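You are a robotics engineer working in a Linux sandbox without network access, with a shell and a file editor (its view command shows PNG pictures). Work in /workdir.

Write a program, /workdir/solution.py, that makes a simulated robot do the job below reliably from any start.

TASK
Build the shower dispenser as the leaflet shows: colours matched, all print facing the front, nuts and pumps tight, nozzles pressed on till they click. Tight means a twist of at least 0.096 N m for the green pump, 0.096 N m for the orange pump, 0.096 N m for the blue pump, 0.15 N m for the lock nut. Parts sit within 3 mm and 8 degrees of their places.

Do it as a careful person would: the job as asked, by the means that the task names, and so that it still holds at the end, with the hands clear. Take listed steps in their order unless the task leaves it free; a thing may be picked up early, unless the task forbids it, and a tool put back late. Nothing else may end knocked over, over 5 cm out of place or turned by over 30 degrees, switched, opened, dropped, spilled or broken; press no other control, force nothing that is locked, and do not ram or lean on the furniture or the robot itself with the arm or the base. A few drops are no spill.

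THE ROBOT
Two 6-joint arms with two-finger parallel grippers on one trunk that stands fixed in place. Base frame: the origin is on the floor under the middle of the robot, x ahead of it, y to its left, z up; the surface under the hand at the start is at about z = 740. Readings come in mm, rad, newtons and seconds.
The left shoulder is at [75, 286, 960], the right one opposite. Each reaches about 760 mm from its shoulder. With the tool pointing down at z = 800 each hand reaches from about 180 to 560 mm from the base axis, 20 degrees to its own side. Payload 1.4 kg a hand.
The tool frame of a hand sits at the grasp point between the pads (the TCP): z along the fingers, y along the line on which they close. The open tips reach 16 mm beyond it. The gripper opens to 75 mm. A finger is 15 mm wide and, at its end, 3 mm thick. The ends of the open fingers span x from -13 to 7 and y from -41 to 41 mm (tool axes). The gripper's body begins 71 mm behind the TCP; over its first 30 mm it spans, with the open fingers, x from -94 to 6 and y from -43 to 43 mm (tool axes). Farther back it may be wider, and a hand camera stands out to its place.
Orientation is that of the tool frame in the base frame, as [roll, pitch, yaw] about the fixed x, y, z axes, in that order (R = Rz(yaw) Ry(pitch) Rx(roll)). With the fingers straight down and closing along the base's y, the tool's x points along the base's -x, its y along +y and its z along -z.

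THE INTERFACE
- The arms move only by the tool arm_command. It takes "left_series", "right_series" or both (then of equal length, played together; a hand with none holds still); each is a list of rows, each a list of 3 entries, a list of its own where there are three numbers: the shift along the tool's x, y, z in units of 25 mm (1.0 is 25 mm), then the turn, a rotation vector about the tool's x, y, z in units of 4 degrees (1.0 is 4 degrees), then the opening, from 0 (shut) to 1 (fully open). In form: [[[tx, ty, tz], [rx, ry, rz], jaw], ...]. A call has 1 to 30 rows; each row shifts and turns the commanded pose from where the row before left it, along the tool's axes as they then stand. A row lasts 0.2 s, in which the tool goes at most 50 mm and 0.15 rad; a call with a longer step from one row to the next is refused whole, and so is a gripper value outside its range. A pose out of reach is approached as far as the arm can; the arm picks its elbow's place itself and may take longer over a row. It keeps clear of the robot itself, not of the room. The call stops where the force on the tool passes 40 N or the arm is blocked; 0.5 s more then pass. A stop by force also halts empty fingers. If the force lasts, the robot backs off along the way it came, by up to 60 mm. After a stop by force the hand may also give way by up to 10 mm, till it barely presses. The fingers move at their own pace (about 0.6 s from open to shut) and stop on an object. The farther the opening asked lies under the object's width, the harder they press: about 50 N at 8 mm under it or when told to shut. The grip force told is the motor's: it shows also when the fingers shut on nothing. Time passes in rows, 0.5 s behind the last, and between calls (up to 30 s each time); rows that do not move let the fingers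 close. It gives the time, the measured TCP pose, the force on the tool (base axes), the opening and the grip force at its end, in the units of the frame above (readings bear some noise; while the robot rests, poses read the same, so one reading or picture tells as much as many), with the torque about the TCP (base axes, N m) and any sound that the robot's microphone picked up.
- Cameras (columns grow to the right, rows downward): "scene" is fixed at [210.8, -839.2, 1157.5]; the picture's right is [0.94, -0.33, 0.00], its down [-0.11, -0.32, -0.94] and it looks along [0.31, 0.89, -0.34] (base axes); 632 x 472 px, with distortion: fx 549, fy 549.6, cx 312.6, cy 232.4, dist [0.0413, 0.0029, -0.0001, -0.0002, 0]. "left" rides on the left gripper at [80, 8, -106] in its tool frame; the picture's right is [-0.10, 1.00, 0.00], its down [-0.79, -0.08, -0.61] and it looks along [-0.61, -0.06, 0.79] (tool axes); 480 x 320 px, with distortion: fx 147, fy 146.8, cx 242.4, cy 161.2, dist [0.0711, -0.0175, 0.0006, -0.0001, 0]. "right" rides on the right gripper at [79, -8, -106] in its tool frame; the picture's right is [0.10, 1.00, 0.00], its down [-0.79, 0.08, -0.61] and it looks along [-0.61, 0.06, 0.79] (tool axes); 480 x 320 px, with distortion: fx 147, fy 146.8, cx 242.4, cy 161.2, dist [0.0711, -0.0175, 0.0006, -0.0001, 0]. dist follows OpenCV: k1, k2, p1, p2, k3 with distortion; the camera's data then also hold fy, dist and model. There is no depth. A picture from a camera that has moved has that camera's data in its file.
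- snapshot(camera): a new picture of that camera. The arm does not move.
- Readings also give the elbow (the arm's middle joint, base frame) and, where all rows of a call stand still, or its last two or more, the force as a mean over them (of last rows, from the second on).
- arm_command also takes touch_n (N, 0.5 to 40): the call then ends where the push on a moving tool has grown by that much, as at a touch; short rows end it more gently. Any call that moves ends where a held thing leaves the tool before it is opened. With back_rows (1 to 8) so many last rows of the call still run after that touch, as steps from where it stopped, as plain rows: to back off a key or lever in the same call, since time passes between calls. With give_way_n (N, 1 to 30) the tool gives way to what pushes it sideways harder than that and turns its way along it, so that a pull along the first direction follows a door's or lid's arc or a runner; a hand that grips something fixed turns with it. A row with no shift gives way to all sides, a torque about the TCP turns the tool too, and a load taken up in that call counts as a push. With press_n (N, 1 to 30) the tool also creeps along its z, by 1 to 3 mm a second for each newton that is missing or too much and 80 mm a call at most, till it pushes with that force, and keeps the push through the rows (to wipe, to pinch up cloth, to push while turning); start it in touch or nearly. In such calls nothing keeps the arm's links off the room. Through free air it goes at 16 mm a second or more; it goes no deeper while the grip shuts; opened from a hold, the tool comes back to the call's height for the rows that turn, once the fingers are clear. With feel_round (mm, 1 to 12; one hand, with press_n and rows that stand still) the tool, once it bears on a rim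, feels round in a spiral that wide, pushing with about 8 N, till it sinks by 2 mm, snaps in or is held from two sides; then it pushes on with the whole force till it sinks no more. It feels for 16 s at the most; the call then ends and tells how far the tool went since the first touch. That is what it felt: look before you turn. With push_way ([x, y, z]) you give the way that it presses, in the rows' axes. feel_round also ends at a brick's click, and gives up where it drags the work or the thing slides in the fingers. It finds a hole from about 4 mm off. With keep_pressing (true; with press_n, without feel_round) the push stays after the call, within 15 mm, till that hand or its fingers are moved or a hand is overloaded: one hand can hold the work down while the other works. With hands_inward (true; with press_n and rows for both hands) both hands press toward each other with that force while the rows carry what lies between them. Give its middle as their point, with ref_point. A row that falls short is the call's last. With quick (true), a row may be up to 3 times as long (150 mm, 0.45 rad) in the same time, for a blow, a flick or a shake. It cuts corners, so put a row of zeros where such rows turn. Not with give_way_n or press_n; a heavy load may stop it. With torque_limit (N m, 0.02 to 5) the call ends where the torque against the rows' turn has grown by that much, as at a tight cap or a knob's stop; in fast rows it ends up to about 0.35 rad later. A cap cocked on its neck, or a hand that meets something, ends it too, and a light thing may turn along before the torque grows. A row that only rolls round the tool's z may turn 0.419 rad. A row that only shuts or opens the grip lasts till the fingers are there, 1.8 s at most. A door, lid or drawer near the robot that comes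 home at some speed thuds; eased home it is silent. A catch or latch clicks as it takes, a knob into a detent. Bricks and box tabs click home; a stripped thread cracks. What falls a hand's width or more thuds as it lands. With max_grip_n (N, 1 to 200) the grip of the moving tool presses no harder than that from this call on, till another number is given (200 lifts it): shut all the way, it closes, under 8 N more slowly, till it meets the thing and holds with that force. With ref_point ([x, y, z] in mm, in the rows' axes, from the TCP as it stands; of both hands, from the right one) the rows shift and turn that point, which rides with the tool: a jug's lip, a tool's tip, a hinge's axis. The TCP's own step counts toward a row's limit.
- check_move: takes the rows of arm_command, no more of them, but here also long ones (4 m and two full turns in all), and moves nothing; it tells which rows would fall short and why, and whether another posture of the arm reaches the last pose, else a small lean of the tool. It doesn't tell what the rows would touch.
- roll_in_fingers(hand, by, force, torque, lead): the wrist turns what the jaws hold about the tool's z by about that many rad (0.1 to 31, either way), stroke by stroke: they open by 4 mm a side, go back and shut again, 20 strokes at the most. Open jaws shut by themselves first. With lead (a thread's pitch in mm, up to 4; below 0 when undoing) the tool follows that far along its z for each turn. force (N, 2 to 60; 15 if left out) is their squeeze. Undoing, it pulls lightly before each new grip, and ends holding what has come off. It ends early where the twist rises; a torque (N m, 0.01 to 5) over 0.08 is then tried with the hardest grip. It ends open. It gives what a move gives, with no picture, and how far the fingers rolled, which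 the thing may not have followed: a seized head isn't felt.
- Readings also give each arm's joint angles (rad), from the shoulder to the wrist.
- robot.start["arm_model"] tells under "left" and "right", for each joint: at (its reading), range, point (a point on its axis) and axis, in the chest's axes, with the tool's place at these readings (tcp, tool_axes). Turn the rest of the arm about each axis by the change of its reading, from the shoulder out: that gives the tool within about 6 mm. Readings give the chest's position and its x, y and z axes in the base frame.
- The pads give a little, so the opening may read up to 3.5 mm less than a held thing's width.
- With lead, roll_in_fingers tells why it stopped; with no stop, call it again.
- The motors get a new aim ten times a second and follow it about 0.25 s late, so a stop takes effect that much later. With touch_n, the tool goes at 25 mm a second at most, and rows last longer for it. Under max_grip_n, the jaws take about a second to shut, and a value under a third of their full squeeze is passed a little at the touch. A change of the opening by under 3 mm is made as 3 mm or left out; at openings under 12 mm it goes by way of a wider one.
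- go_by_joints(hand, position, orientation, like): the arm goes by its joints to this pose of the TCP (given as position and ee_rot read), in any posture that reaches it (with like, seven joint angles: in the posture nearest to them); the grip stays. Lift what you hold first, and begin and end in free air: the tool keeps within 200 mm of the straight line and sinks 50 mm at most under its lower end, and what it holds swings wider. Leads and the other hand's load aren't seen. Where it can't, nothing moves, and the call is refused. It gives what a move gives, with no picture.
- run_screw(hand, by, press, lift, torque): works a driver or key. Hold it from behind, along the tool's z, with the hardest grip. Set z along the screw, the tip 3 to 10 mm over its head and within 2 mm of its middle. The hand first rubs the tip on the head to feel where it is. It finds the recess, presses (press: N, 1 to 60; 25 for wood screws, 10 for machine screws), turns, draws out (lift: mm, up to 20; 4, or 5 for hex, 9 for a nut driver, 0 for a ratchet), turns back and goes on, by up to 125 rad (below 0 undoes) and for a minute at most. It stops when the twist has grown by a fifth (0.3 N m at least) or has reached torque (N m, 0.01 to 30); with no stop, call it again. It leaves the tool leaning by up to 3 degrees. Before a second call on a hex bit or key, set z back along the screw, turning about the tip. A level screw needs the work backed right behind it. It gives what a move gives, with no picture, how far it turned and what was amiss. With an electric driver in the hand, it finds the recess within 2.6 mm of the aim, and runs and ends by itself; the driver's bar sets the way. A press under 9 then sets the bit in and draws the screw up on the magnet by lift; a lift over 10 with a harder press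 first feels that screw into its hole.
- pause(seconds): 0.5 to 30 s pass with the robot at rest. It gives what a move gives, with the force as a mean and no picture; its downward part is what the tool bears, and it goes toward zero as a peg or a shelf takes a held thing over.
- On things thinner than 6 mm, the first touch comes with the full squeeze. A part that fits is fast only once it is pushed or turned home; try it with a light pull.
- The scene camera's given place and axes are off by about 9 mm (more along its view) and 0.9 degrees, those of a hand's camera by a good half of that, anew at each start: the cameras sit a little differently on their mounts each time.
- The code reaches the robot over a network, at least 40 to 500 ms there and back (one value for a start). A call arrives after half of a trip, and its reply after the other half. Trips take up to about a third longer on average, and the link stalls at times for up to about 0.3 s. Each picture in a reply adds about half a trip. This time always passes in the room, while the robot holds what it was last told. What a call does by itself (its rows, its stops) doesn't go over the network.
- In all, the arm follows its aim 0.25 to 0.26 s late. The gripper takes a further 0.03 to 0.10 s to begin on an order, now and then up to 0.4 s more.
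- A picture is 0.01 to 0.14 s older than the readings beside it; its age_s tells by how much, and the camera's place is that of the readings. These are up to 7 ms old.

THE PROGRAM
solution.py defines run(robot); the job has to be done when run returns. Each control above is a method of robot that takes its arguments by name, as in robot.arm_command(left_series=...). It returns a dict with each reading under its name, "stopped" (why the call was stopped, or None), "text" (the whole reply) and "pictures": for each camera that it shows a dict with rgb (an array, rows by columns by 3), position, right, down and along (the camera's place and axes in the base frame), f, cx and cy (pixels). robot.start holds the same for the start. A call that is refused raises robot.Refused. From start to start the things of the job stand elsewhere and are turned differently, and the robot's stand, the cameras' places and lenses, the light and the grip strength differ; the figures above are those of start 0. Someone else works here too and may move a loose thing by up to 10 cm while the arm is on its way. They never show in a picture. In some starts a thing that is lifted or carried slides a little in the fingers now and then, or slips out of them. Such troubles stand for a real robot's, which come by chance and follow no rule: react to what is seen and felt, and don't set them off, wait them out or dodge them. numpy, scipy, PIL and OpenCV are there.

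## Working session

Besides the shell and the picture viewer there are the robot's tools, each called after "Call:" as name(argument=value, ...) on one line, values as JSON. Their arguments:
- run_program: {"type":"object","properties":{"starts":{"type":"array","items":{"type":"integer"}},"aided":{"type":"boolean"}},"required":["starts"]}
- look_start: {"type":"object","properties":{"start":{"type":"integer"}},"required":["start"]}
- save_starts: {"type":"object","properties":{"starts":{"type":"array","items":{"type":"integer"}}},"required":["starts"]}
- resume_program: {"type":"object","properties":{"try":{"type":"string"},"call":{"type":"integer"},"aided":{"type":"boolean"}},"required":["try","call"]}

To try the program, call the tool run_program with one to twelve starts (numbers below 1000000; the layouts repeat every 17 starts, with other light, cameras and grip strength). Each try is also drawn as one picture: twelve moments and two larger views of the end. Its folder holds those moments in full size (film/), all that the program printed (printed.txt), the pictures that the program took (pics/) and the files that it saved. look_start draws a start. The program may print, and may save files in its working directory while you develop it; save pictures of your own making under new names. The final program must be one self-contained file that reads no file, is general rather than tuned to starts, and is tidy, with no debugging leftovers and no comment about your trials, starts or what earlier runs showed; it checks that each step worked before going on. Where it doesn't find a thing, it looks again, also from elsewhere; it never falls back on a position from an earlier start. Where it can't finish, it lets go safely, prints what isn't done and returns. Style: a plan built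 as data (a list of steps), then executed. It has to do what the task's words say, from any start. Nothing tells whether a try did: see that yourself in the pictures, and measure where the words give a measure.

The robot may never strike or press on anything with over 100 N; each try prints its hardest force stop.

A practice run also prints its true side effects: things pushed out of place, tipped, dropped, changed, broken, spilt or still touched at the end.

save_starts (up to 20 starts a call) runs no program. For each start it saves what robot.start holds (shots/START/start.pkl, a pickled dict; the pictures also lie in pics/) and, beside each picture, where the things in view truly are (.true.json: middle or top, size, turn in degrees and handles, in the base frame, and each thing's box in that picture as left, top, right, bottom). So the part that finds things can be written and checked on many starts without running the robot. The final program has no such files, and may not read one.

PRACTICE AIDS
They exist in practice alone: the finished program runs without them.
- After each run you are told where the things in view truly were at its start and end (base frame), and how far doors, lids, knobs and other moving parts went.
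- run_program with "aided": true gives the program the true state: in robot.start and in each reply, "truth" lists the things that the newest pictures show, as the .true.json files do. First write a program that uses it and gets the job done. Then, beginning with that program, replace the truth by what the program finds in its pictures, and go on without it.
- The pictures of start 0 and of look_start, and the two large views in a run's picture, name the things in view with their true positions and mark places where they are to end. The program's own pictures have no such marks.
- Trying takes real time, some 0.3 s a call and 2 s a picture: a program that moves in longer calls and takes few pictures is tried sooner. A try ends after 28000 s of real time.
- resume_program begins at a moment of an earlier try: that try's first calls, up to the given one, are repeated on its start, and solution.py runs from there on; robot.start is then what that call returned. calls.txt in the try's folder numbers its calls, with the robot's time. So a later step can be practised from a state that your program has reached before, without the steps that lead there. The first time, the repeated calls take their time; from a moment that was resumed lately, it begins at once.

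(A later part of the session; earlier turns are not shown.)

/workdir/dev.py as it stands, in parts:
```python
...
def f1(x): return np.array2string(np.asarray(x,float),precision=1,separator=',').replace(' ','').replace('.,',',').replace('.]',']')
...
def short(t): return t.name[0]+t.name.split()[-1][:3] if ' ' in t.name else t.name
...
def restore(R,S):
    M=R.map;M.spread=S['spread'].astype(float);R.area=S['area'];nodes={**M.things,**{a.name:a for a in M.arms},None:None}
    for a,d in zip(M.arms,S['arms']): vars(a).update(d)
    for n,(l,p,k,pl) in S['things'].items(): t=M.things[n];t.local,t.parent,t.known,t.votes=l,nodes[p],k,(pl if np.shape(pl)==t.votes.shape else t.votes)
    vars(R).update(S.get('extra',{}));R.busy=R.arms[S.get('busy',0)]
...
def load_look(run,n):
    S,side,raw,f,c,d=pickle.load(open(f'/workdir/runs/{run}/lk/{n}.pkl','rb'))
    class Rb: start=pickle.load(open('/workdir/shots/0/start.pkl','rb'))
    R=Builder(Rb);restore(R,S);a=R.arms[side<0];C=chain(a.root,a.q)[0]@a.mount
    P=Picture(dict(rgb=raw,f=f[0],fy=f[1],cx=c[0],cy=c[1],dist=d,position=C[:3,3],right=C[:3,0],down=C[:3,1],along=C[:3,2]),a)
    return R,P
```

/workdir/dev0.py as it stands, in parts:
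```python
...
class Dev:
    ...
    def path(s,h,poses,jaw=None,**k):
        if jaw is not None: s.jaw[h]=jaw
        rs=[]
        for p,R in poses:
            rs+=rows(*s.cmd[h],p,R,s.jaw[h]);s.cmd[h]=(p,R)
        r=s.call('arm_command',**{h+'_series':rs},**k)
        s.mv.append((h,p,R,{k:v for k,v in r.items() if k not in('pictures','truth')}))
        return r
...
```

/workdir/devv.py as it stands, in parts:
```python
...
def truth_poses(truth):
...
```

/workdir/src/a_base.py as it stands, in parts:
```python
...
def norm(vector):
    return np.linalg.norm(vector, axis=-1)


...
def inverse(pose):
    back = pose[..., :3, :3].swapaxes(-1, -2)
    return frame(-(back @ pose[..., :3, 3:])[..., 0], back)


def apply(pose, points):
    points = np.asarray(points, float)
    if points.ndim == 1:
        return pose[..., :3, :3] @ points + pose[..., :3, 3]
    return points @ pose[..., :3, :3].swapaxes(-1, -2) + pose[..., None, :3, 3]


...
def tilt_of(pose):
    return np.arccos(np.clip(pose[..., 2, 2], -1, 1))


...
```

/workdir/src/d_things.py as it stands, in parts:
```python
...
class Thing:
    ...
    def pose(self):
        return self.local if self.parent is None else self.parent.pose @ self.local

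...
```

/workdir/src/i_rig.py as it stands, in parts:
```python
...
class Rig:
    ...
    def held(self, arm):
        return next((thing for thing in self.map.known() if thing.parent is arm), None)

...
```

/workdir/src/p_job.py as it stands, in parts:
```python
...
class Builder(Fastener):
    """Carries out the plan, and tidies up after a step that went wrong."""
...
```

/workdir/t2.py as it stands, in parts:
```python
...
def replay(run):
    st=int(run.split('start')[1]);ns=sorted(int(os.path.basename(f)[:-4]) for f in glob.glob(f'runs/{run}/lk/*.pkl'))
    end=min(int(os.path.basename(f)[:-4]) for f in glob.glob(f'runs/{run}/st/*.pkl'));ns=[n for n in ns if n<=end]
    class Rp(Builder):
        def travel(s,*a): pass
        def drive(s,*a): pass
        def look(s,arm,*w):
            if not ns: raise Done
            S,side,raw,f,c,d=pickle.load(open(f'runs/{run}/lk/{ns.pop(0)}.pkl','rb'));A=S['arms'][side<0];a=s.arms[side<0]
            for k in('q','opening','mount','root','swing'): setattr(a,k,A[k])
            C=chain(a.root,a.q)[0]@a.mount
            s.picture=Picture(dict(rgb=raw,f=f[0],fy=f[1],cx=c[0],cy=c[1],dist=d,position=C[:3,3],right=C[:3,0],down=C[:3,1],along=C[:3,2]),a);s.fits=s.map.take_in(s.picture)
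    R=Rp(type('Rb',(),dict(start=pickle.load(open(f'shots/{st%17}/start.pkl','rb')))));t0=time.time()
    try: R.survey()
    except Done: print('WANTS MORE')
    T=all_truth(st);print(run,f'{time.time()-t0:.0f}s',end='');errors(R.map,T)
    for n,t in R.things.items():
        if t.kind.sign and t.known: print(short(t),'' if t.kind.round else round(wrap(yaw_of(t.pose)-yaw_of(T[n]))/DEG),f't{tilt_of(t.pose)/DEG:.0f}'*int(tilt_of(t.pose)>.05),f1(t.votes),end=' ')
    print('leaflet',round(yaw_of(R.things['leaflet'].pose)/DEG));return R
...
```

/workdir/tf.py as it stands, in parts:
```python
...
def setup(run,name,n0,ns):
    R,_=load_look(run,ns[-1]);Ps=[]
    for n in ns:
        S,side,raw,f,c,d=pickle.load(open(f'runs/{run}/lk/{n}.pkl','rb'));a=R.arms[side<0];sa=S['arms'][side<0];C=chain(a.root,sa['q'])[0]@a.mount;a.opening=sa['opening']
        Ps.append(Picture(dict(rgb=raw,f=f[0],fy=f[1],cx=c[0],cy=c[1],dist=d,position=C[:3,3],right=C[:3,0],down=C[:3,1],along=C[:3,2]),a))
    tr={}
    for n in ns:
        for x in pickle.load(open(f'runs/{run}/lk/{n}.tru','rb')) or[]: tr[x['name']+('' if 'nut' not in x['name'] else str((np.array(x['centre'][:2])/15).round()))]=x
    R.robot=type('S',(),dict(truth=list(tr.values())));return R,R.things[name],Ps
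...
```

View /workdir/v/a.png

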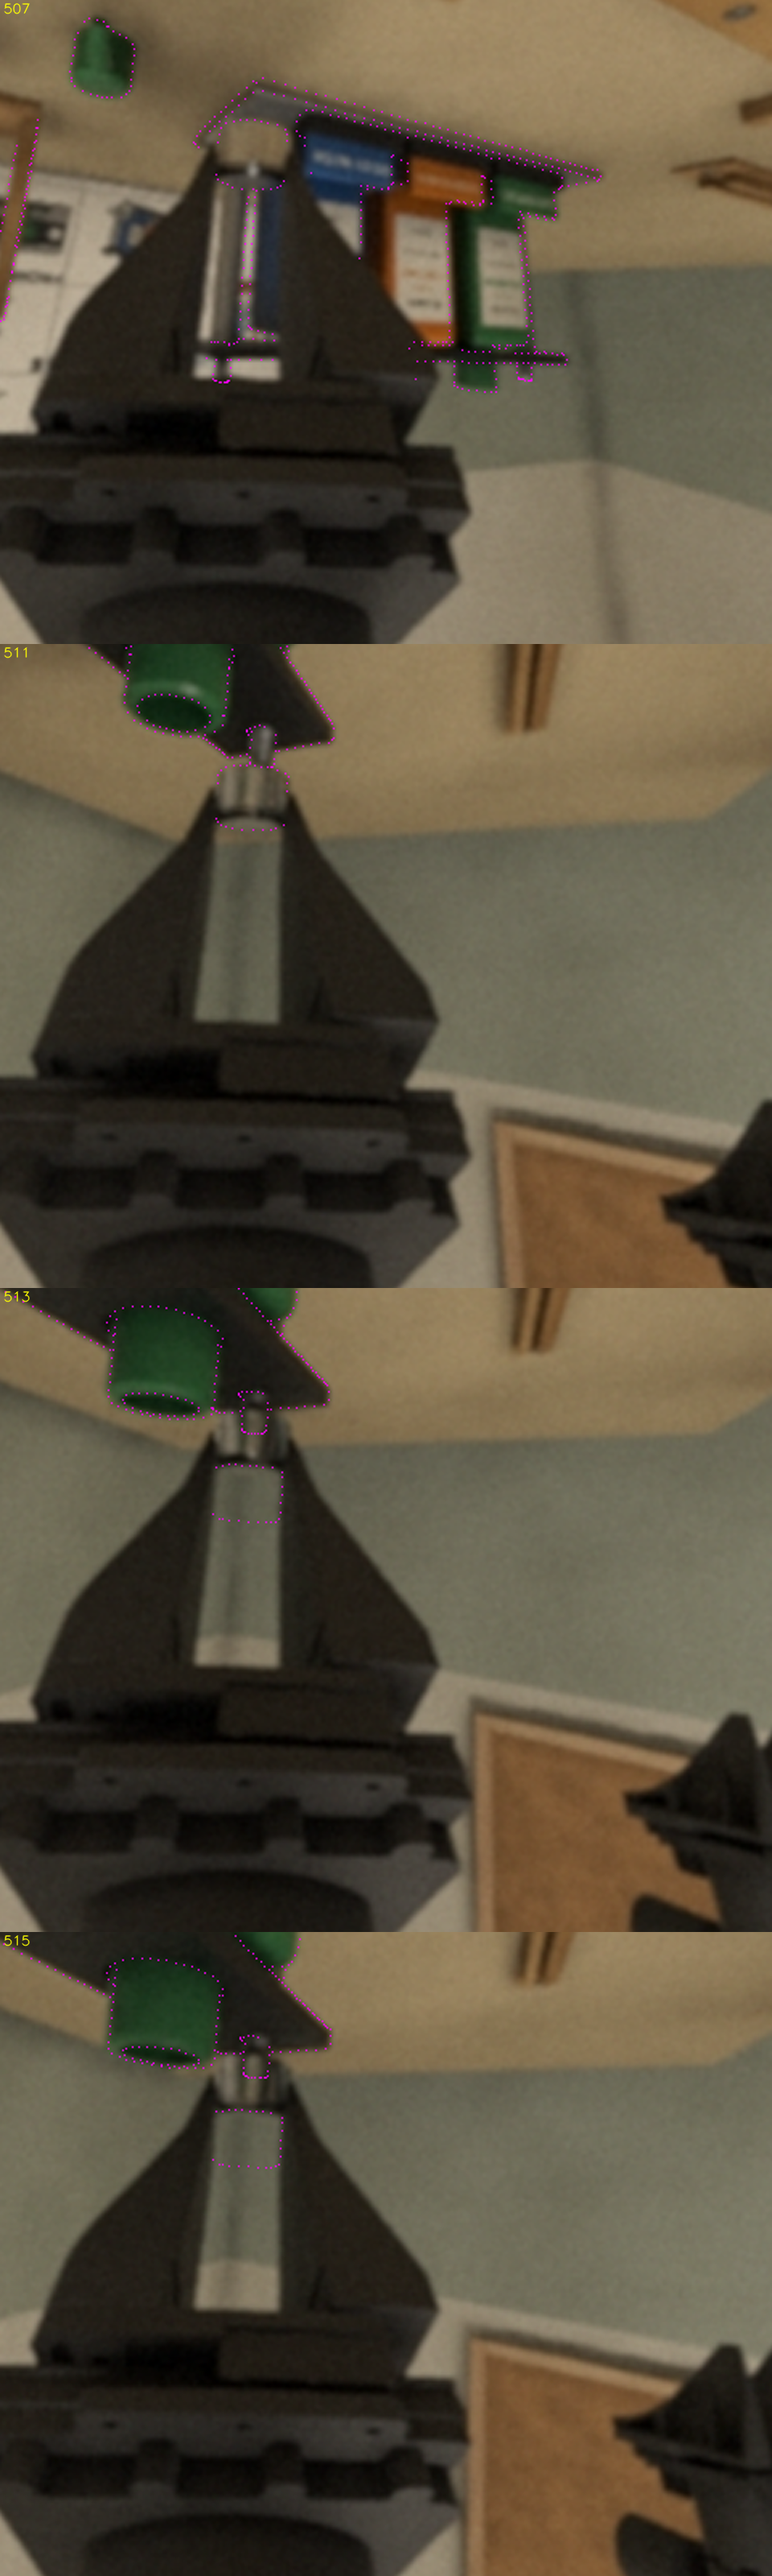

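View /workdir/v/b.png

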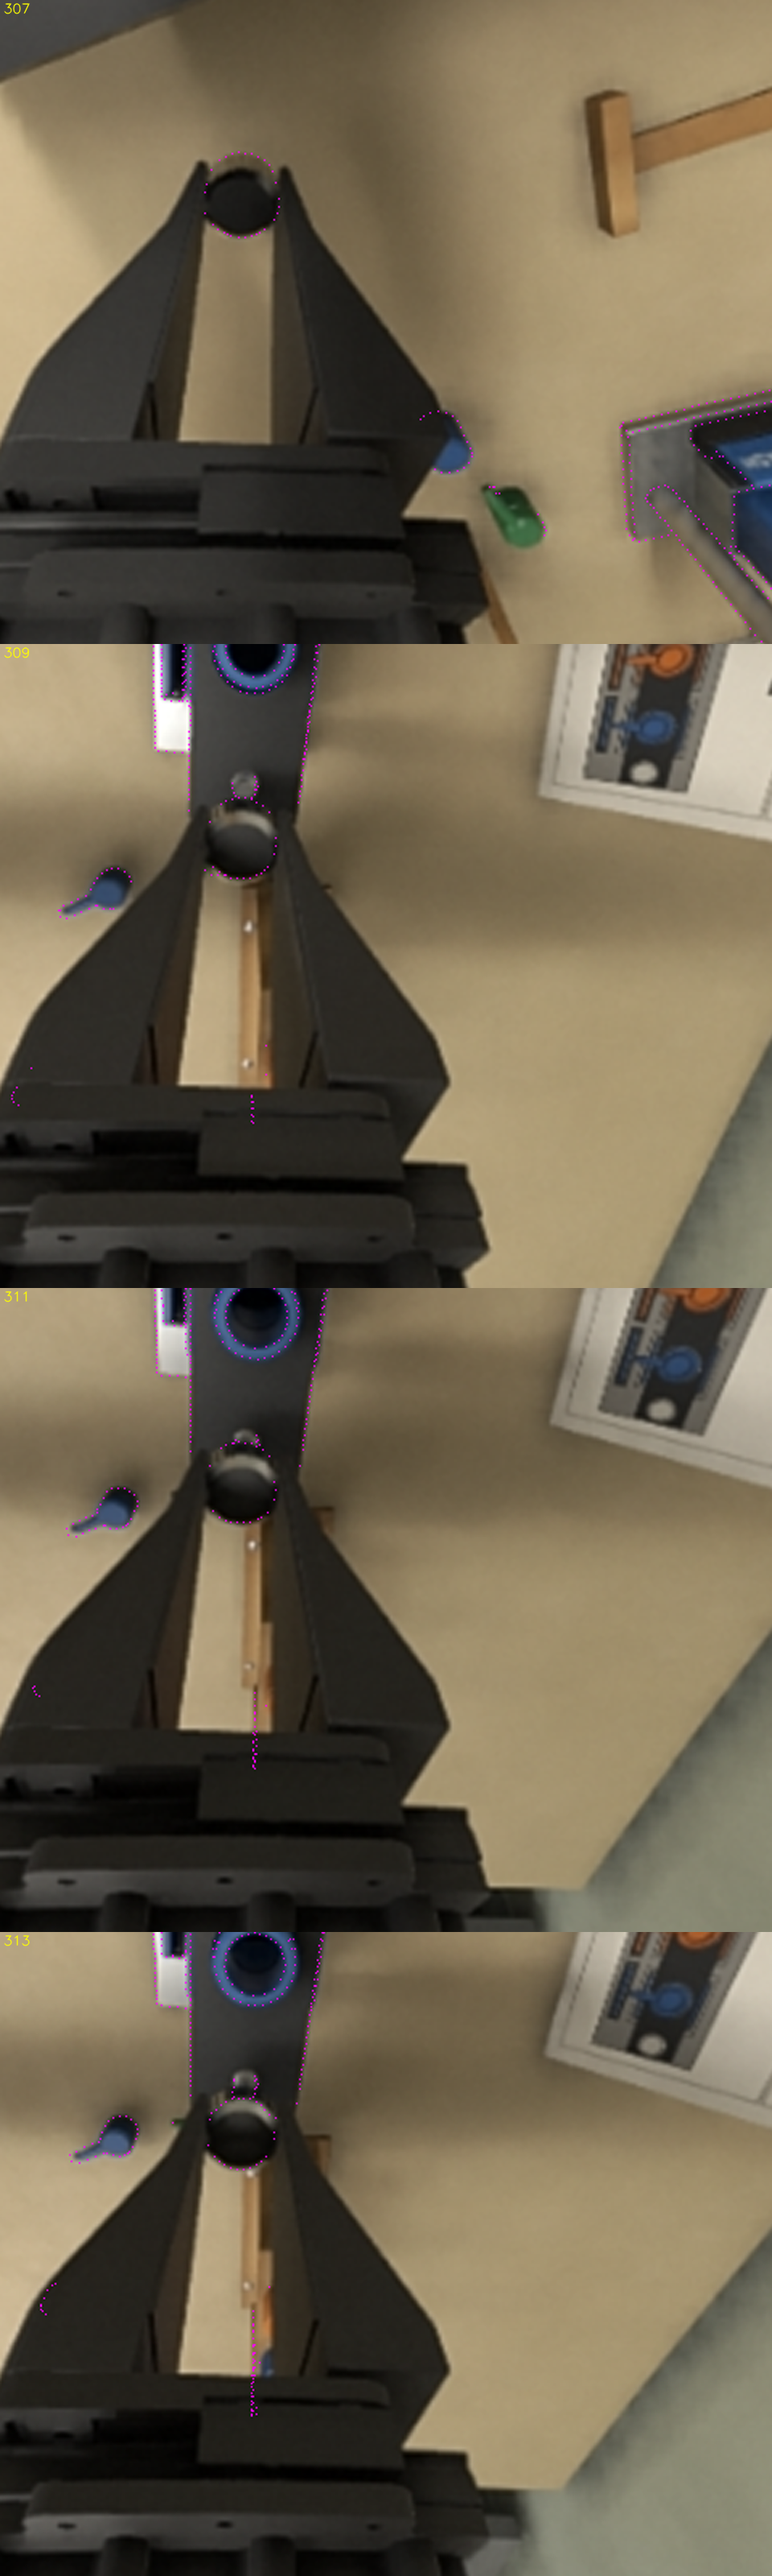

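```bash
cd /workdir && cat > sld.py <<'E'
from dev import *
class Rb: start=pickle.load(open('/workdir/shots/0/start.pkl','rb'))
R=Builder(Rb);cnt=defaultdict(int)
for run in sorted(sum([glob.glob(f'runs/{k}*') for k in sys.argv[1:]],[])):
    ns=sorted(int(os.path.basename(f)[:-4]) for f in glob.glob(run+'/lk/*.pkl'));prev={}
    for n in ns:
        S,side,*_=pickle.load(open(f'{run}/lk/{n}.pkl','rb'));tru=pickle.load(open(f'{run}/lk/{n}.tru','rb')) or []
        try: restore(R,S)
        except Exception as e: print(run,e);break
        a=R.arms[side<0];t=R.held(a)
        if not t: prev={};continue
        c=[x for x in tru if x['name'].replace('lock ','')==('nut' if 'nut' in t.name else t.name)]
        if not c: continue
        pts=apply(t.pose,t.kind.corners);mid=(pts.min(0)+pts.max(0))/2 if tilt_of(t.pose)>.5 else t.middle
        x=min(c,key=lambda x:norm(x['centre']-mid));T=truth_poses(tru)
        e=apply(inverse(a.pose),mid);tr=apply(inverse(a.pose),x['centre'])
        if t.name in prev:
            de,dt=e-prev[t.name][0],tr-prev[t.name][1]
            if norm(de)>3.5 or norm(dt)>4.5: print(run[5:8],run[-4:],n,short(t),'est',f1(de),'true',f1(dt.round()),'down',f1(-a.pose[2,:3]),'tilt',x['tilt'],round(tilt_of(t.pose)/DEG),'FALSE' if norm(de-dt)>4 else '')
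        else: cnt[t.name.split()[-1]]+=1
        prev={t.name:(e,tr)}
print(dict(cnt))
E
python3 sld.py 025 029
```

```text
025 1020 109 ofla est [0.1,0.1,0.4] true [-4,2,2] down [0.8,0,0.6] tilt 1 0 FALSE
025 1020 469 bpum est [-4.9,0.1,5.1] true [-0,0,-0] down [0.5,0,0.9] tilt 1 4 FALSE
025 1020 525 gnoz est [-3.2,0,-7.8] true [-20,7,-8] down [0.8,-0.1,0.5] tilt 11 12 FALSE
025 1020 528 gnoz est [0.8,-0.1,-2.5] true [-0,-5,2] down [0.9,0.2,0.3] tilt 15 23 FALSE
025 1023 64 snut est [-0.8,0.1,0.3] true [-4,8,4] down [0.8,0,0.6] tilt 76 11 FALSE
025 1023 143 ofla est [-0.1,-0.1,0] true [-3,4,0] down [0.4,-0,0.9] tilt 0 0 FALSE
025 1023 167 bfla est [-0.2,0,0.1] true [-4,-2,-0] down [0.4,0,0.9] tilt 0 0 FALSE
025 1023 339 fnut est [-0.1,0.1,0.4] true [-2,-6,1] down [0.3,-0,0.9] tilt 0 1 FALSE
025 1023 428 snut est [-1,0.2,3.9] true [6,1,-3] down [-0.6,0,0.8] tilt 3 3 FALSE
025 1023 676 onoz est [-0,-0,-0.1] true [1,-9,-0] down [-0.2,0,1] tilt 5 1 FALSE
025 1023 678 onoz est [-2.3,-0.1,2.7] true [0,0,-0] down [-0.2,-0,1] tilt 5 2 
025 1025 436 gpum est [-3.2,-0,2.6] true [-0,-0,0] down [0.6,0,0.8] tilt 0 4 
025 1025 441 gpum est [0.5,0,0.3] true [-3,-1,3] down [0.6,-0,0.8] tilt 1 1 FALSE
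025 1025 601 onoz est [-2.7,-0.3,4.6] true [2,1,1] down [0.4,-0,0.9] tilt 2 5 FALSE
025 1026 683 onoz est [2.8,0.2,10.9] true [0,-1,0] down [0.6,0,0.8] tilt 4 21 FALSE
025 1028 133 gfla est [-0.1,0,0.4] true [-6,-3,1] down [0.3,-0,1] tilt 1 1 FALSE
025 1028 309 bfla est [0.7,-0,-2] true [1,-1,-4] down [1,-0,0.3] tilt 2 2 
025 1028 326 bfla est [0.4,-0.3,-4.5] true [0,-1,-5] down [1,-0,0.2] tilt 4 5 
025 1028 383 bfla est [-0.3,-0,-0.9] true [-1,1,-5] down [1,0,-0] tilt 2 1 FALSE
025 1029 94 ofla est [0.1,0,-0.1] true [-4,-2,1] down [0.4,-0,0.9] tilt 0 0 FALSE
025 1029 111 ofla est [-0.7,0.2,-0.7] true [-8,4,-2] down [0.3,-0,1] tilt 3 1 FALSE
025 1029 134 bfla est [0,0,-0.1] true [-6,1,3] down [0.6,-0,0.8] tilt 0 0 FALSE
025 1029 149 bfla est [-0.2,0.1,-0.2] true [-1,8,-0] down [0.4,-0,0.9] tilt 1 1 FALSE
025 1029 698 bnoz est [0.1,-0.1,-0.4] true [-1,5,0] down [0.5,-0,0.9] tilt 1 0 FALSE
025 1031 43 gfla est [6.2,-0.1,12.5] true [5,-0,15] down [0.4,0,0.9] tilt 1 1 
025 1031 70 gfla est [-0.1,-0.1,-0.5] true [2,6,-1] down [0.4,-0,0.9] tilt 1 1 FALSE
025 1031 150 bfla est [-0.1,-0.2,-0.4] true [0,6,-3] down [0.8,-0,0.7] tilt 1 1 FALSE
025 1032 127 ofla est [-0.2,0.2,0.3] true [-5,6,3] down [0.6,-0,0.8] tilt 1 0 FALSE
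025 1032 151 bfla est [-0.3,-0,-0.1] true [0,10,-0] down [-0.7,-0,0.7] tilt 1 1 FALSE
025 1032 321 snut est [6.7,0.1,11.2] true [1,-2,-1] down [0.3,-0,1] tilt 3 2 FALSE
025 1032 384 gpum est [-4.4,0.1,5] true [-0,1,0] down [0.6,-0,0.8] tilt 1 7 FALSE
025 1032 441 opum est [-7.2,0.1,7.1] true [0,1,0] down [0.6,-0,0.8] tilt 2 9 FALSE
025 1032 443 opum est [3.4,-0.1,-3.3] true [-1,-0,0] down [0.5,-0,0.9] tilt 8 5 FALSE
025 1032 445 opum est [-3,-0,2.9] true [-0,-0,1] down [0.5,-0,0.8] tilt 3 4 
025 1032 543 gnoz est [0.2,-0,-0.3] true [2,-4,-1] down [0.5,-0,0.9] tilt 1 0 FALSE
025 1035 89 ofla est [0,-0.1,0.4] true [6,0,-7] down [0.6,0,0.8] tilt 1 0 FALSE
025 1035 111 bfla est [0.2,-0.3,-0.1] true [4,5,-2] down [0.4,-0,0.9] tilt 1 0 FALSE
029 1037 141 gfla est [0.3,-0,0.2] true [1,-5,-0] down [0.3,0,1] tilt 1 1 FALSE
029 1037 160 ofla est [-0.2,-0,0.3] true [-2,4,2] down [0.4,-0,0.9] tilt 1 1 FALSE
029 1037 191 bfla est [-1.4,0,-0.3] true [-8,4,3] down [0.6,-0,0.8] tilt 3 2 FALSE
029 1039 115 gfla est [-0.1,0.2,-0.1] true [5,4,-3] down [0.4,-0,0.9] tilt 1 0 FALSE
029 1039 289 fnut est [0.1,0,-0.3] true [-3,-4,5] down [0.6,-0,0.8] tilt 1 0 FALSE
029 1039 398 gpum est [-0,-0.1,-0.1] true [-4,-1,4] down [0.6,0,0.8] tilt 1 0 FALSE
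029 1039 546 gnoz est [0.9,-0.1,1.4] true [-6,-4,1] down [0.2,-0,1] tilt 0 10 FALSE
029 1039 561 gnoz est [0.2,0,-0.3] true [-4,5,2] down [0.5,-0,0.9] tilt 1 0 FALSE
029 1041 55 gfla est [0.1,0.1,0] true [18,11,8] down [0.4,0,0.9] tilt 2 1 FALSE
029 1041 488 gpum est [-3.9,0.2,2.1] true [0,1,1] down [0.6,-0,0.8] tilt 2 3 FALSE
029 1043 125 gfla est [-0.9,-0,-0.4] true [5,0,0] down [-0.4,-0,0.9] tilt 1 1 FALSE
029 1043 383 bnam est [2.4,-0.2,-3.7] true [-0,-0,-2] down [0.7,0,0.7] tilt 2 11 
029 1043 458 bnam est [0.1,-0,-0.2] true [7,-0,-1] down [0.3,0,1] tilt 89 92 FALSE
029 1043 472 bnam est [-0,-0,0.1] true [-3,2,-4] down [0.8,-0,0.5] tilt 1 0 FALSE
029 1043 513 fnut est [-15,-0.1,-6.5] true [0,0,-1] down [0.7,0,0.7] tilt 0 1 FALSE
029 1044 76 gfla est [-0,-0.1,-0.4] true [6,16,-4] down [0.4,-0,0.9] tilt 1 0 FALSE
029 1044 135 bfla est [-4,0,1.4] true [-10,3,2] down [0.3,0,1] tilt 4 4 FALSE
029 1044 259 fnut est [0.1,-0,-0.1] true [-9,4,6] down [0.5,-0,0.9] tilt 0 0 FALSE
029 1044 309 snut est [-6.4,-0.1,8.3] true [6,-7,2] down [-0.3,0,1] tilt 1 8 FALSE
029 1044 313 snut est [-3.9,0.1,2.3] true [0,1,0] down [-0.1,0,1] tilt 10 23 FALSE
029 1044 317 snut est [0.9,0.1,-1.9] true [-14,-9,-4] down [-0.4,0,0.9] tilt 11 1 FALSE
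029 1045 137 gfla est [-0.1,0,0.2] true [-5,-1,1] down [0.3,0,1] tilt 1 1 FALSE
029 1045 203 bfla est [-0.5,-0.1,-0.4] true [7,0,2] down [-0.4,-0,0.9] tilt 0 0 FALSE
029 1045 655 gnoz est [0,-0,-0] true [1,7,-2] down [0.8,0,0.7] tilt 1 0 FALSE
029 1046 139 bfla est [-0.3,-0,0.5] true [-4,3,-0] down [0.6,-0,0.8] tilt 0 0 FALSE
029 1046 537 opum est [-0.4,-0.1,0.2] true [-4,-1,3] down [0.5,0,0.8] tilt 1 1 FALSE
029 1047 97 bfla est [0.2,0.1,-0.4] true [-4,4,1] down [0.6,0,0.8] tilt 1 1 FALSE
029 1047 198 bnam est [0.3,0,-0] true [5,-1,-2] down [0.7,0,0.7] tilt 7 0 FALSE
029 1047 548 gnoz est [0.1,-0,-0] true [4,4,-3] down [0.6,-0,0.8] tilt 2 1 FALSE
029 1047 577 onoz est [0.2,-0,-0.3] true [-1,-5,-0] down [0.5,-0,0.9] tilt 1 1 FALSE
029 1048 69 gfla est [-0.3,-0.1,0.2] true [2,5,-1] down [0.4,-0,0.9] tilt 1 0 FALSE
029 1048 110 bfla est [-0.1,-0.1,-0] true [5,3,-2] down [0.4,-0,0.9] tilt 0 0 FALSE
029 1048 330 fnut est [-0.3,0,0.1] true [-2,-3,2] down [0.3,0,0.9] tilt 1 1 FALSE
029 1048 371 snut est [-9.7,-0.2,0.9] true [-2,-1,0] down [0.2,-0,1] tilt 1 10 FALSE
029 1048 387 snut est [4.4,-0,6.3] true [1,0,-0] down [0.2,-0,1] tilt 16 0 FALSE
029 1048 765 bnoz est [-2.5,-0.2,4.9] true [-1,0,-1] down [0.3,-0,0.9] tilt 1 3 FALSE
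029 1048 782 bnoz est [-5,-0.2,2.7] true [-6,-0,7] down [0.3,0,1] tilt 78 24 FALSE
029 1048 804 bnoz est [-3.4,-0,6] true [-0,0,0] down [0.2,-0,1] tilt 1 6 FALSE
029 1050 69 gfla est [-3.1,0.1,-3.8] true [-3,-0,-5] down [0.4,-0,0.9] tilt 2 1 
029 1050 250 onam est [0.2,-0,0.1] true [5,1,-1] down [0.8,-0,0.6] tilt 2 0 FALSE
029 1050 534 opum est [-3.6,0.1,2.2] true [-3,1,1] down [0.4,0,0.9] tilt 1 4 
029 1050 696 bnoz est [-0.8,0.1,7.6] true [-0,-0,0] down [0.5,-0,0.9] tilt 1 21 FALSE
029 1050 716 bnoz est [-1.6,-0,-0.6] true [-9,1,10] down [-0.1,0,1] tilt 50 18 FALSE
029 1050 719 bnoz est [-8,-1.1,8.3] true [-1,-1,0] down [0.2,-0,1] tilt 66 45 FALSE
029 1050 736 bnoz est [-3.8,-0.5,7.1] true [1,1,0] down [0.2,-0,1] tilt 3 6 FALSE
029 1050 755 bnoz est [-17.8,-0.2,24] true [-10,-1,9] down [-0.2,0.1,1] tilt 49 9 FALSE
029 1050 758 bnoz est [-1.5,0.2,3.3] true [0,1,-1] down [-0.3,0,0.9] tilt 40 1 FALSE
029 1052 59 gfla est [3.7,1.4,-8.3] true [0,6,-0] down [-0.7,-0,0.7] tilt 1 1 FALSE
029 1052 84 ofla est [-0.4,-0.2,0.4] true [6,-1,-6] down [0.6,-0,0.8] tilt 1 1 FALSE
029 1052 112 bfla est [0.2,-0.2,0.2] true [3,5,-2] down [0.4,-0,0.9] tilt 0 0 FALSE
029 1052 186 gnam est [-0.2,0,-0.1] true [-4,-2,1] down [0.8,-0,0.7] tilt 89 90 FALSE
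029 1053 101 ofla est [-0.9,-0.1,-0] true [4,3,1] down [-0.4,-0,0.9] tilt 1 1 FALSE
029 1053 433 bnam est [0.3,-0.1,0.1] true [-0,7,-1] down [0.6,0,0.8] tilt 90 91 FALSE
029 1053 447 bnam est [0.3,0,-0.2] true [1,-5,2] down [0.8,-0,0.5] tilt 0 1 FALSE
{'nozzle': 55, 'flask': 91, 'nameplate': 112, 'bar': 19, 'nut': 36, 'pump': 44}
```

```bash
cd /workdir && cat src/g_map.py
```

```text
# ---------------------------------------------------------------- the map

RESTING = np.array([8, 8, 0.2, 0.002, 0.002, 0.15])
LOOSE = np.array([8, 8, 6, 0.2, 0.2, 0.2])
SLIDE = np.array([0.2, 0.03, 0.45, 0.002, 0.01, 0.002])     # between the pads; z is up, y the closing line
MODEL_ERROR = np.diag(np.array([0.2, 0.2, 0.2, 0.002, 0.002, 0.002]) ** 2)
HALO = 0.3      # pixels by which all outlines of a thing may seem too wide or too narrow
Edges = namedtuple("Edges", "points ways weights contrasts ridges outward")


def copied(values):
    return {name: value.copy() if isinstance(value, np.ndarray) else value for name, value in values.items()}


class Map:
    """Where the things are and how the arms truly lie, estimated together in one Kalman filter."""

    def __init__(self, start):
        self.arms = [Arm(name, start, k * ARM_SPREAD.size) for k, name in enumerate(("left", "right"))]
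        self.things = make_things(2 * ARM_SPREAD.size)
        self.spread = np.diag(np.r_[np.tile(ARM_SPREAD.ravel(), 2), np.ones(6 * len(self.things))] ** 2)
        self.random = np.random.default_rng(0)

    def known(self, *without):
        return [thing for thing in self.things.values() if thing.known and thing.base.known and thing not in without]

    def put(self, thing, pose, spread, parent=None):
        """Takes the thing to be at this pose, to within this spread in its parent's axes."""
        thing.parent, thing.known = parent, True
        thing.local = pose if parent is None else inverse(parent.pose) @ pose
        self.spread[thing.slot, :] = self.spread[:, thing.slot] = 0
        self.loosen(thing, spread)

    def lose(self, thing):
        """Keeps a thing's last pose only as a hint for the search."""
        thing.local, thing.parent, thing.known = thing.pose, None, False
        thing.votes = np.zeros_like(thing.votes)

    def remember(self):
        nodes = [self, *self.arms, *self.things.values()]
        return [(node, copied(vars(node))) for node in nodes]

    @staticmethod
    def recall(memory):
        for node, values in memory:
            vars(node).update(copied(values))

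    def in_sight(self, eye, points, but=None):
        """Which of the points no known thing hides from the eye, but for one."""
        rays, depth = unit(points - eye), np.inf
        for thing in (thing for thing in self.known() if thing.base is not but):
            depth = np.minimum(depth, thing.kind.cast(apply(inverse(thing.pose), eye), rays @ thing.pose[:3, :3])[0])
        return depth > norm(points - eye) - 2

    def loosen(self, thing, spread):
        """Adds to the doubt about a thing's pose; a held one slides between the pads and swings about them."""
        ways = np.eye(6) * spread
        if thing.parent in self.arms:
            up = unit(thing.parent.pose[2, :3] * [1, 0, 1])
            ways = lever(thing.local[:3, 3] - PAD) @ np.kron(np.eye(2), np.c_[np.cross(Y, up), Y, up]) @ ways
        self.spread[np.ix_(thing.slot, thing.slot)] += ways @ ways.T

    def effects(self, node):
        """How each unknown shifts and turns a thing or a tool, about the room's origin."""
        matrix = np.zeros((6, len(self.spread)))
        if isinstance(node, Arm):
            matrix[:, node.slot] = node.effects(node.tool_at, node.q)
        elif node is not None:
            axes = np.eye(3) if node.parent is None else node.parent.pose[:3, :3]
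            matrix = self.effects(node.parent)
            matrix[:, node.slot] = lever(-node.pose[:3, 3]) @ np.kron(np.eye(2), axes)
        return matrix

    def absorb(self, change):
        for arm in self.arms:
            arm.errors = arm.errors + change[arm.slot].reshape(ARM_SPREAD.shape)
        for thing in self.known():
            thing.local = nudged(thing.local, change[thing.slot])

    def enter(self, picture):
        """Forgets what held only for the posture of this arm's last picture."""
        arm = picture.arm
        keep, slot = np.exp(-norm(picture.q - arm.last_look) / 0.7), arm.slot.reshape(-1, 6)[WOBBLE]
        arm.last_look = picture.q
        arm.errors[WOBBLE] *= keep
        self.spread[slot, :] *= keep
        self.spread[:, slot] *= keep
        self.spread[slot, slot] += (1 - keep ** 2) * ARM_SPREAD[WOBBLE] ** 2
        picture.place()

    # ------------------------------------------------------------ searching by paint

    def scores(self, thing, backdrops, poses):
        """How well the paints in the pictures agree with the thing at each pose, at most 1."""
        parts = [part for part in self.things.values()
                 if part is thing or (part.base is thing and not thing.known and part.kind.radius > 60)]
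        agreement, seen = np.sum([backdrop.evidence(part.kind, poses @ inverse(thing.pose) @ part.pose)
                                  for part in parts for backdrop in backdrops], 0)
        scores = agreement / (seen + 0.2 * np.sqrt(len(backdrops)))
        return scores - (thing.kind.faces_us & (poses[:, 0, 1] < 0.5))

    def best_pose(self, thing, backdrops, poses, jitter, scales=(0.5, 0.3, 0.17, 0.1)):
        """The pose that agrees best with the pictures, starting from these; and its score."""
        middle = frame(thing.kind.middle)
        for scale in (*scales, 0):
            scores = self.scores(thing, backdrops, poses)
            order = np.argsort(-scores)[:12]
            best = poses[order[0]], scores[order[0]]
            steps = scale * self.random.standard_normal((25, len(order), 6)) @ jitter
            steps[0] = 0
            poses = (nudged(poses[order] @ middle, steps) @ inverse(middle)).reshape(-1, 4, 4)
        return best

    def search_resting(self, thing, backdrops, rest_, radius):
        """Looks for the thing in one of its ways of resting, within this radius of its last place."""
        mark, spots = thing.kind.marks[0], [np.zeros((0, 3))]
        centre = apply(rest_, mark.centre)
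        for backdrop in backdrops:
            rays = backdrop.picture.rays(np.argwhere(backdrop.open_map(mark.paint)[::2, ::2] > 50)[:, ::-1] * 2.0)
            eye, rays = backdrop.picture.pose[:3, 3], rays[rays[:, 2] < -0.1]
            points = eye + rays * (centre[2] - eye[2]) / rays[:, 2:]
            on_table = (np.abs(points[:, :2] - [550, 0]) < [400, 680]).all(1)
            spots.append(points[on_table & (norm((points - thing.middle)[:, :2]) < radius + thing.kind.radius)])
        cells, votes = np.unique((np.vstack(spots) / 8).round() * 8 * [1, 1, 0], axis=0, return_counts=True)
        if not len(cells):
            return None, 0
        count = int(np.clip(12 * len(cells), 400, 2500))
        chosen = cells[self.random.choice(len(cells), count, p=np.sqrt(votes) / np.sqrt(votes).sum())]
        poses = frame(chosen, about(Z, self.random.uniform(0, 2 * np.pi, count))) @ frame(-centre * [1, 1, 0]) @ rest_
        jitter = np.diag([8 + thing.kind.radius / 5, 8 + thing.kind.radius / 5, 0, 0, 0, 0.6])
        pose, _ = self.best_pose(thing, backdrops, poses, jitter)
        turned = nudged(pose @ frame(mark.centre), np.outer(np.arange(0, 360, 3) * DEG, np.eye(6)[5]))
        return self.best_pose(thing, backdrops, turned @ frame(-mark.centre), jitter / 4)

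    def search_anyhow(self, thing, backdrops, radius):
        """Looks for the thing in any pose, where several pictures show its paint with nothing to explain it."""
        mark, span = thing.kind.marks[0], np.arange(-radius, radius, 5)
        points = np.float32(grid(thing.middle[0] + span, thing.middle[1] + span, TABLE + np.arange(3, 190, 5)))
        votes = sum(backdrop.paint_at(mark.paint, points, norm(points - backdrop.picture.pose[:3, 3]) + 6)
                    for backdrop in backdrops)
        points = points[votes > max(1.3, 0.7 * votes.max())]
        if not len(points):
            return None, 0
        spots = points[self.random.choice(len(points), 100)]
        spots[::2] = [points[norm(points - spot) < norm(np.ptp(mark.points, axis=0))].mean(0) for spot in spots[::2]]
        turns = Rotation.random(3000, random_state=self.random).as_matrix()
        poses = frame(spots.repeat(30, 0), turns) @ frame(-mark.centre)
        jitter = np.diag([8, 8, 8, 0.6, 0.6, 0.6])
        pose, _ = self.best_pose(thing, backdrops, poses, jitter, (0.7, 0.5, 0.4, 0.3, 0.2))
        turned = frame(apply(pose, mark.centre), turns) @ frame(-mark.centre)
        return self.best_pose(thing, backdrops, np.concatenate([[pose], turned]), jitter, (0.4, 0.3, 0.2, 0.12, 0.07))

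    # ------------------------------------------------------------ measuring by edges

    def edge_points(self, picture, thing):
        """Points along those lines of the thing that show in the picture."""
        pose, eye = thing.pose, picture.pose[:3, 3]
        start, end, styles = thing.kind.lines(apply(inverse(pose), eye))
        lengths = np.minimum(norm(picture.pixels(apply(pose, start)) - picture.pixels(apply(pose, end))), 300) / 2.5
        counts = np.maximum(lengths.round(), 1).astype(int)
        points, line = subdivide(start, end, counts)
        ways, styles, weights = unit(end - start)[line], styles[line], np.minimum(lengths / counts, 1)[line]
        pixels, normals, _ = self.edge_geometry(picture, pose, points, ways)
        probes = pixels + normals * np.array([0, -0.7, 0.7, -2.5, 2.5])[:, None, None]
        depth, paint, hand = picture.cast(np.clip(probes, -50, picture.size + 50), self.known())
        keep = picture.shows(pixels) & (depth[0] > norm(apply(pose, points) - eye) - 0.8)
        keep &= (hand[1:3] == hand[3:]).all(0)
        keep &= (paint[1] != paint[2]) | (styles != Shape.EDGE) | (paint[1] == PAINTS.index("steel"))
        outward = np.sign(depth[2] - depth[1]) * (np.abs(depth[2] - depth[1]) > 8) * (styles == Shape.EDGE)
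        values = points, ways, weights, CONTRASTS[paint[1], paint[2]], styles == Shape.RIDGE, outward
        return Edges(*[value[keep] for value in values])

    @staticmethod
    def edge_geometry(picture, pose, points, ways):
        """Pixels and normals of edge points, and how a step of the thing moves them along the normals."""
        placed = apply(pose, points)
        pixels = picture.pixels(placed)
        slopes = (picture.pixels(placed + 0.01 * np.eye(3)[:, None]) - pixels) / 0.01
        normals = unit(np.einsum("kna,nk->na", slopes, ways @ pose[:3, :3].T))[:, ::-1] * [1, -1]
        pull = np.einsum("kna,na->nk", slopes, normals)
        return pixels, normals, np.c_[pull, np.cross(placed - pose[:3, 3], pull)]

    def fit(self, picture, thing, prior):
        """Moves the thing onto its edges in the picture; gives the fit's quality and its normal equations."""
        expected = thing.pose
        to_local = np.eye(4) if thing.parent is None else inverse(thing.parent.pose)
        edges = self.edge_points(picture, thing)
        if edges.weights.sum() < 6:
            return None
        slopes = self.edge_geometry(picture, expected, edges.points, edges.ways)[2]
        doubt = np.sqrt(((slopes @ prior) * slopes).sum(1).mean())
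        if doubt > 2:
            at_middle = lever(thing.middle - expected[:3, 3])
            jitter = 1.3 * np.linalg.cholesky(at_middle @ prior @ at_middle.T + 1e-9 * np.eye(6)).T
            steps = self.random.standard_normal((int(min(40 * doubt ** 2, 1200)), 6)) @ jitter
            poses = nudged(expected @ frame(thing.kind.middle), steps) @ frame(-thing.kind.middle)
            backdrop = Backdrop(picture, self.known(thing))
            thing.local = to_local @ self.best_pose(thing, [backdrop], poses, jitter)[0]
        prior = np.pad(prior, (0, 1)) + np.diag([0] * 6 + [HALO ** 2])
        for k, reach in enumerate([3, 3, 2, 2, 1.3, 1.3, 0.9, 0.9][0 if doubt > 2 else 3 if doubt > 0.9 else 5:]):
            if doubt > 0.9 and k % 2 == (doubt <= 2):
                edges = self.edge_points(picture, thing)
                if edges.weights.sum() < 6:
                    return None
            pixels, normals, slopes = self.edge_geometry(picture, thing.pose, edges.points, edges.ways)
            offsets, clarity = picture.edge_offsets(pixels, normals, edges.contrasts, edges.ridges, reach)
            slopes, step = np.c_[slopes, edges.outward], np.r_[step_between(expected, thing.pose), 0]
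            offsets += slopes @ step
            trust = clarity * edges.weights / np.sqrt(1 + edges.weights.sum() / 60) / (0.55 * reach) ** 2
            for _ in range(4):
                weighted = slopes.T * trust / (1 + ((offsets - slopes @ step) / (0.8 * reach)) ** 2) ** 2
                information, pull = weighted @ slopes, weighted @ offsets
                step = np.linalg.solve(np.eye(7) + prior @ information, prior @ pull)
            thing.local = to_local @ nudged(expected, step[:6])
        quality = (clarity * edges.weights) @ (np.abs(offsets - slopes @ step) < 0.8) / edges.weights.sum()
        shared = information[:6, 6] / (information[6, 6] + HALO ** -2)
        return quality, information[:6, :6] - np.outer(shared, information[6, :6]), pull[:6] - shared * pull[6]

    def measure(self, picture, thing, least=0.42):
        """Corrects the map by the thing's edges. Gives the fit's quality, or None if too little is in view."""
        if not len(thing.kind.edges) or not picture.shows(picture.pixels(thing.middle), -100):
            return None
        link = self.effects(thing)
        link[:, picture.arm.slot] -= picture.arm.effects(picture.arm.camera_at, picture.q)
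        link = lever(thing.pose[:3, 3]) @ link
        prior, before = link @ self.spread @ link.T, thing.local
        result = self.fit(picture, thing, prior + MODEL_ERROR)
        thing.local = before
        if result is None:
            return None
        quality, information, pull = result
        damping = np.linalg.inv(np.eye(6) + information @ (prior + MODEL_ERROR))
        surprise = (damping @ pull) @ (prior + MODEL_ERROR) @ (damping @ pull)
        if quality >= least and surprise < 40:
            gain = self.spread @ link.T @ damping
            self.spread -= gain @ information @ link @ self.spread
            self.spread = (self.spread + self.spread.T) / 2
            self.absorb(gain @ pull)
            picture.place()
            return quality
        return 0.0

    def take_in(self, picture, *wanted):
        """Measures the known things in a picture, these first; gives the quality of each one's fit."""
        self.enter(picture)
        others = sorted(self.known(*wanted), key=lambda thing: -len(thing.kind.marks) * thing.kind.radius)
        fits = {thing: self.measure(picture, thing, thing.kind.least if thing in wanted else 0.6) for thing in [*wanted, *others]}
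        for thing in fits:
            if fits[thing] and thing.base is thing:
                self.read_sign(picture, thing)
        return fits

    def take_in_held(self, picture, load, *wanted):
        """The same with a load among the wanted things, which may have slid or swung in the fingers."""
        memory, trials = self.remember(), []
        for slide, doubt in ((1, 0), (8, 0.09), (25, 0.13)):
            if max((trial[0] for trial in trials), default=0) < 0.9 - doubt:
                self.recall(memory)
                self.loosen(load, SLIDE * slide ** np.array([1, 0.5, 1, 0.5, 1, 0.5]))
                fits = self.take_in(picture, *wanted)
                trials.append((fits[load] - doubt if fits[load] else -doubt, fits, self.remember()))
        _, fits, memory = max(trials, key=lambda trial: trial[0])
        self.recall(memory)
        picture.place()
        return fits

    def read_sign(self, picture, thing):
        """Lets a picture vote on which way round a thing is, and turns the thing's frame to the best twin."""
        sign, eye = thing.kind.sign, picture.pose[:3, 3]
        if sign is None or norm(eye - thing.middle) > sign.reach:
            return
        for twin, pose in enumerate(thing.pose @ sign.twins):
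            to_eye, colours = apply(inverse(pose), eye) - sign.inner.mean(0), []
            facing = unit(to_eye) @ sign.normal
            for probes, share in ((sign.inner, 0.5), (sign.outer, 0.25)) if facing > 0.35 else ():
                points = apply(pose, probes)
                pixels = picture.pixels(points)
                seen = picture.shows(pixels)
                seen[seen] = picture.cast(pixels[seen], self.known())[0] > norm(eye - points[seen]) - 2
                if seen.mean() >= share:
                    colours.append(sample(picture.raw, pixels[seen]).mean(0) * picture.gain / SHADES[1])
            if len(colours) == 2:
                weight = min(1, 0.6 * facing * sign.reach / norm(to_eye)) ** 2
                thing.votes[twin] = np.clip(thing.votes[twin] + weight * sign.test(*colours), -2, 2)
        thing.turn_to(thing.votes.argmax() if thing.votes.max() > thing.votes[0] + 0.25 else 0)

    # ------------------------------------------------------------ finding

    def guesses(self, thing, backdrops, radius, usual, likely):
        """Poses that the paints suggest, each with its score, its spread and how far-fetched it is, if that is known."""
        found = [(pose, self.scores(thing, backdrops, pose[None])[0] + 0.15, LOOSE / 5, 0) for pose in likely]
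        for k, rest_ in enumerate(thing.kind.rests[:1 if usual else None]):
            guess = self.search_resting(thing, backdrops, rest_, radius)
            found.append((*guess, RESTING if len(backdrops) > 1 else RESTING * [3, 3, 1, 1, 1, 1], 0.03 * (k > 0)))
            if not usual and len(backdrops) > 1:
                found.append((*guess, LOOSE, None))
        if not usual and len(backdrops) > 1 and radius < 300:
            found.append((*self.search_anyhow(thing, backdrops, radius), LOOSE, None))
        return found

    def oddness(self, thing):
        """How far-fetched a pose is that is no way of resting: it needs another thing to lean on."""
        if height_of(thing.pose, thing.kind.corners) < -4:
            return 1.0
        others = Space([other for other in self.known(thing) if other.parent not in self.arms])
        return 0.1 if others.room(shifted(thing.pose, 5 * Z)[None], kind_skin(thing.kind))[0] < 10 else 0.35

    def bears_out(self, thing, pictures):
        """Measures a thing in all pictures; gives the fits' mean quality, or zero if too many fail."""
        fits = []
        for picture in sorted(pictures, key=lambda picture: norm(picture.pose[:3, 3] - thing.middle)):
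            self.enter(picture)
            fits.append(self.measure(picture, thing, thing.kind.least + 0.1))
        fits = np.array([fit for fit in fits if fit is not None] or [not len(thing.kind.edges)])
        return fits.mean() * (np.mean(fits > 0) >= 0.4)

    def find(self, thing, pictures, least=0.3, radius=np.inf, usual=False, likely=()):
        """Searches the pictures for a thing and checks it by its edges; says whether it is known now.

        With usual, only its usual way of resting is tried; likely poses are tried as well."""
        self.lose(thing)
        for picture in pictures:
            picture.place()
        backdrops, hint = [Backdrop(picture, self.known()) for picture in pictures], thing.pose
        guesses, trials = self.guesses(thing, backdrops, radius, usual, likely), [(0, self.remember())]
        least = max(least, max(guess[1] for guess in guesses) - 0.2)
        for pose, score, spread, doubt in guesses:
            if score >= least:
                self.put(thing, pose, spread)
                if quality := self.bears_out(thing, pictures):
                    trials.append((quality + score - (self.oddness(thing) if doubt is None else doubt), self.remember()))
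                self.recall(trials[0][1])
        self.recall(max(trials, key=lambda trial: trial[0])[1])
        if thing.known:
            thing.turn_like(hint)
            for picture in pictures:
                picture.place()
                self.read_sign(picture, thing)
        return thing.known
```

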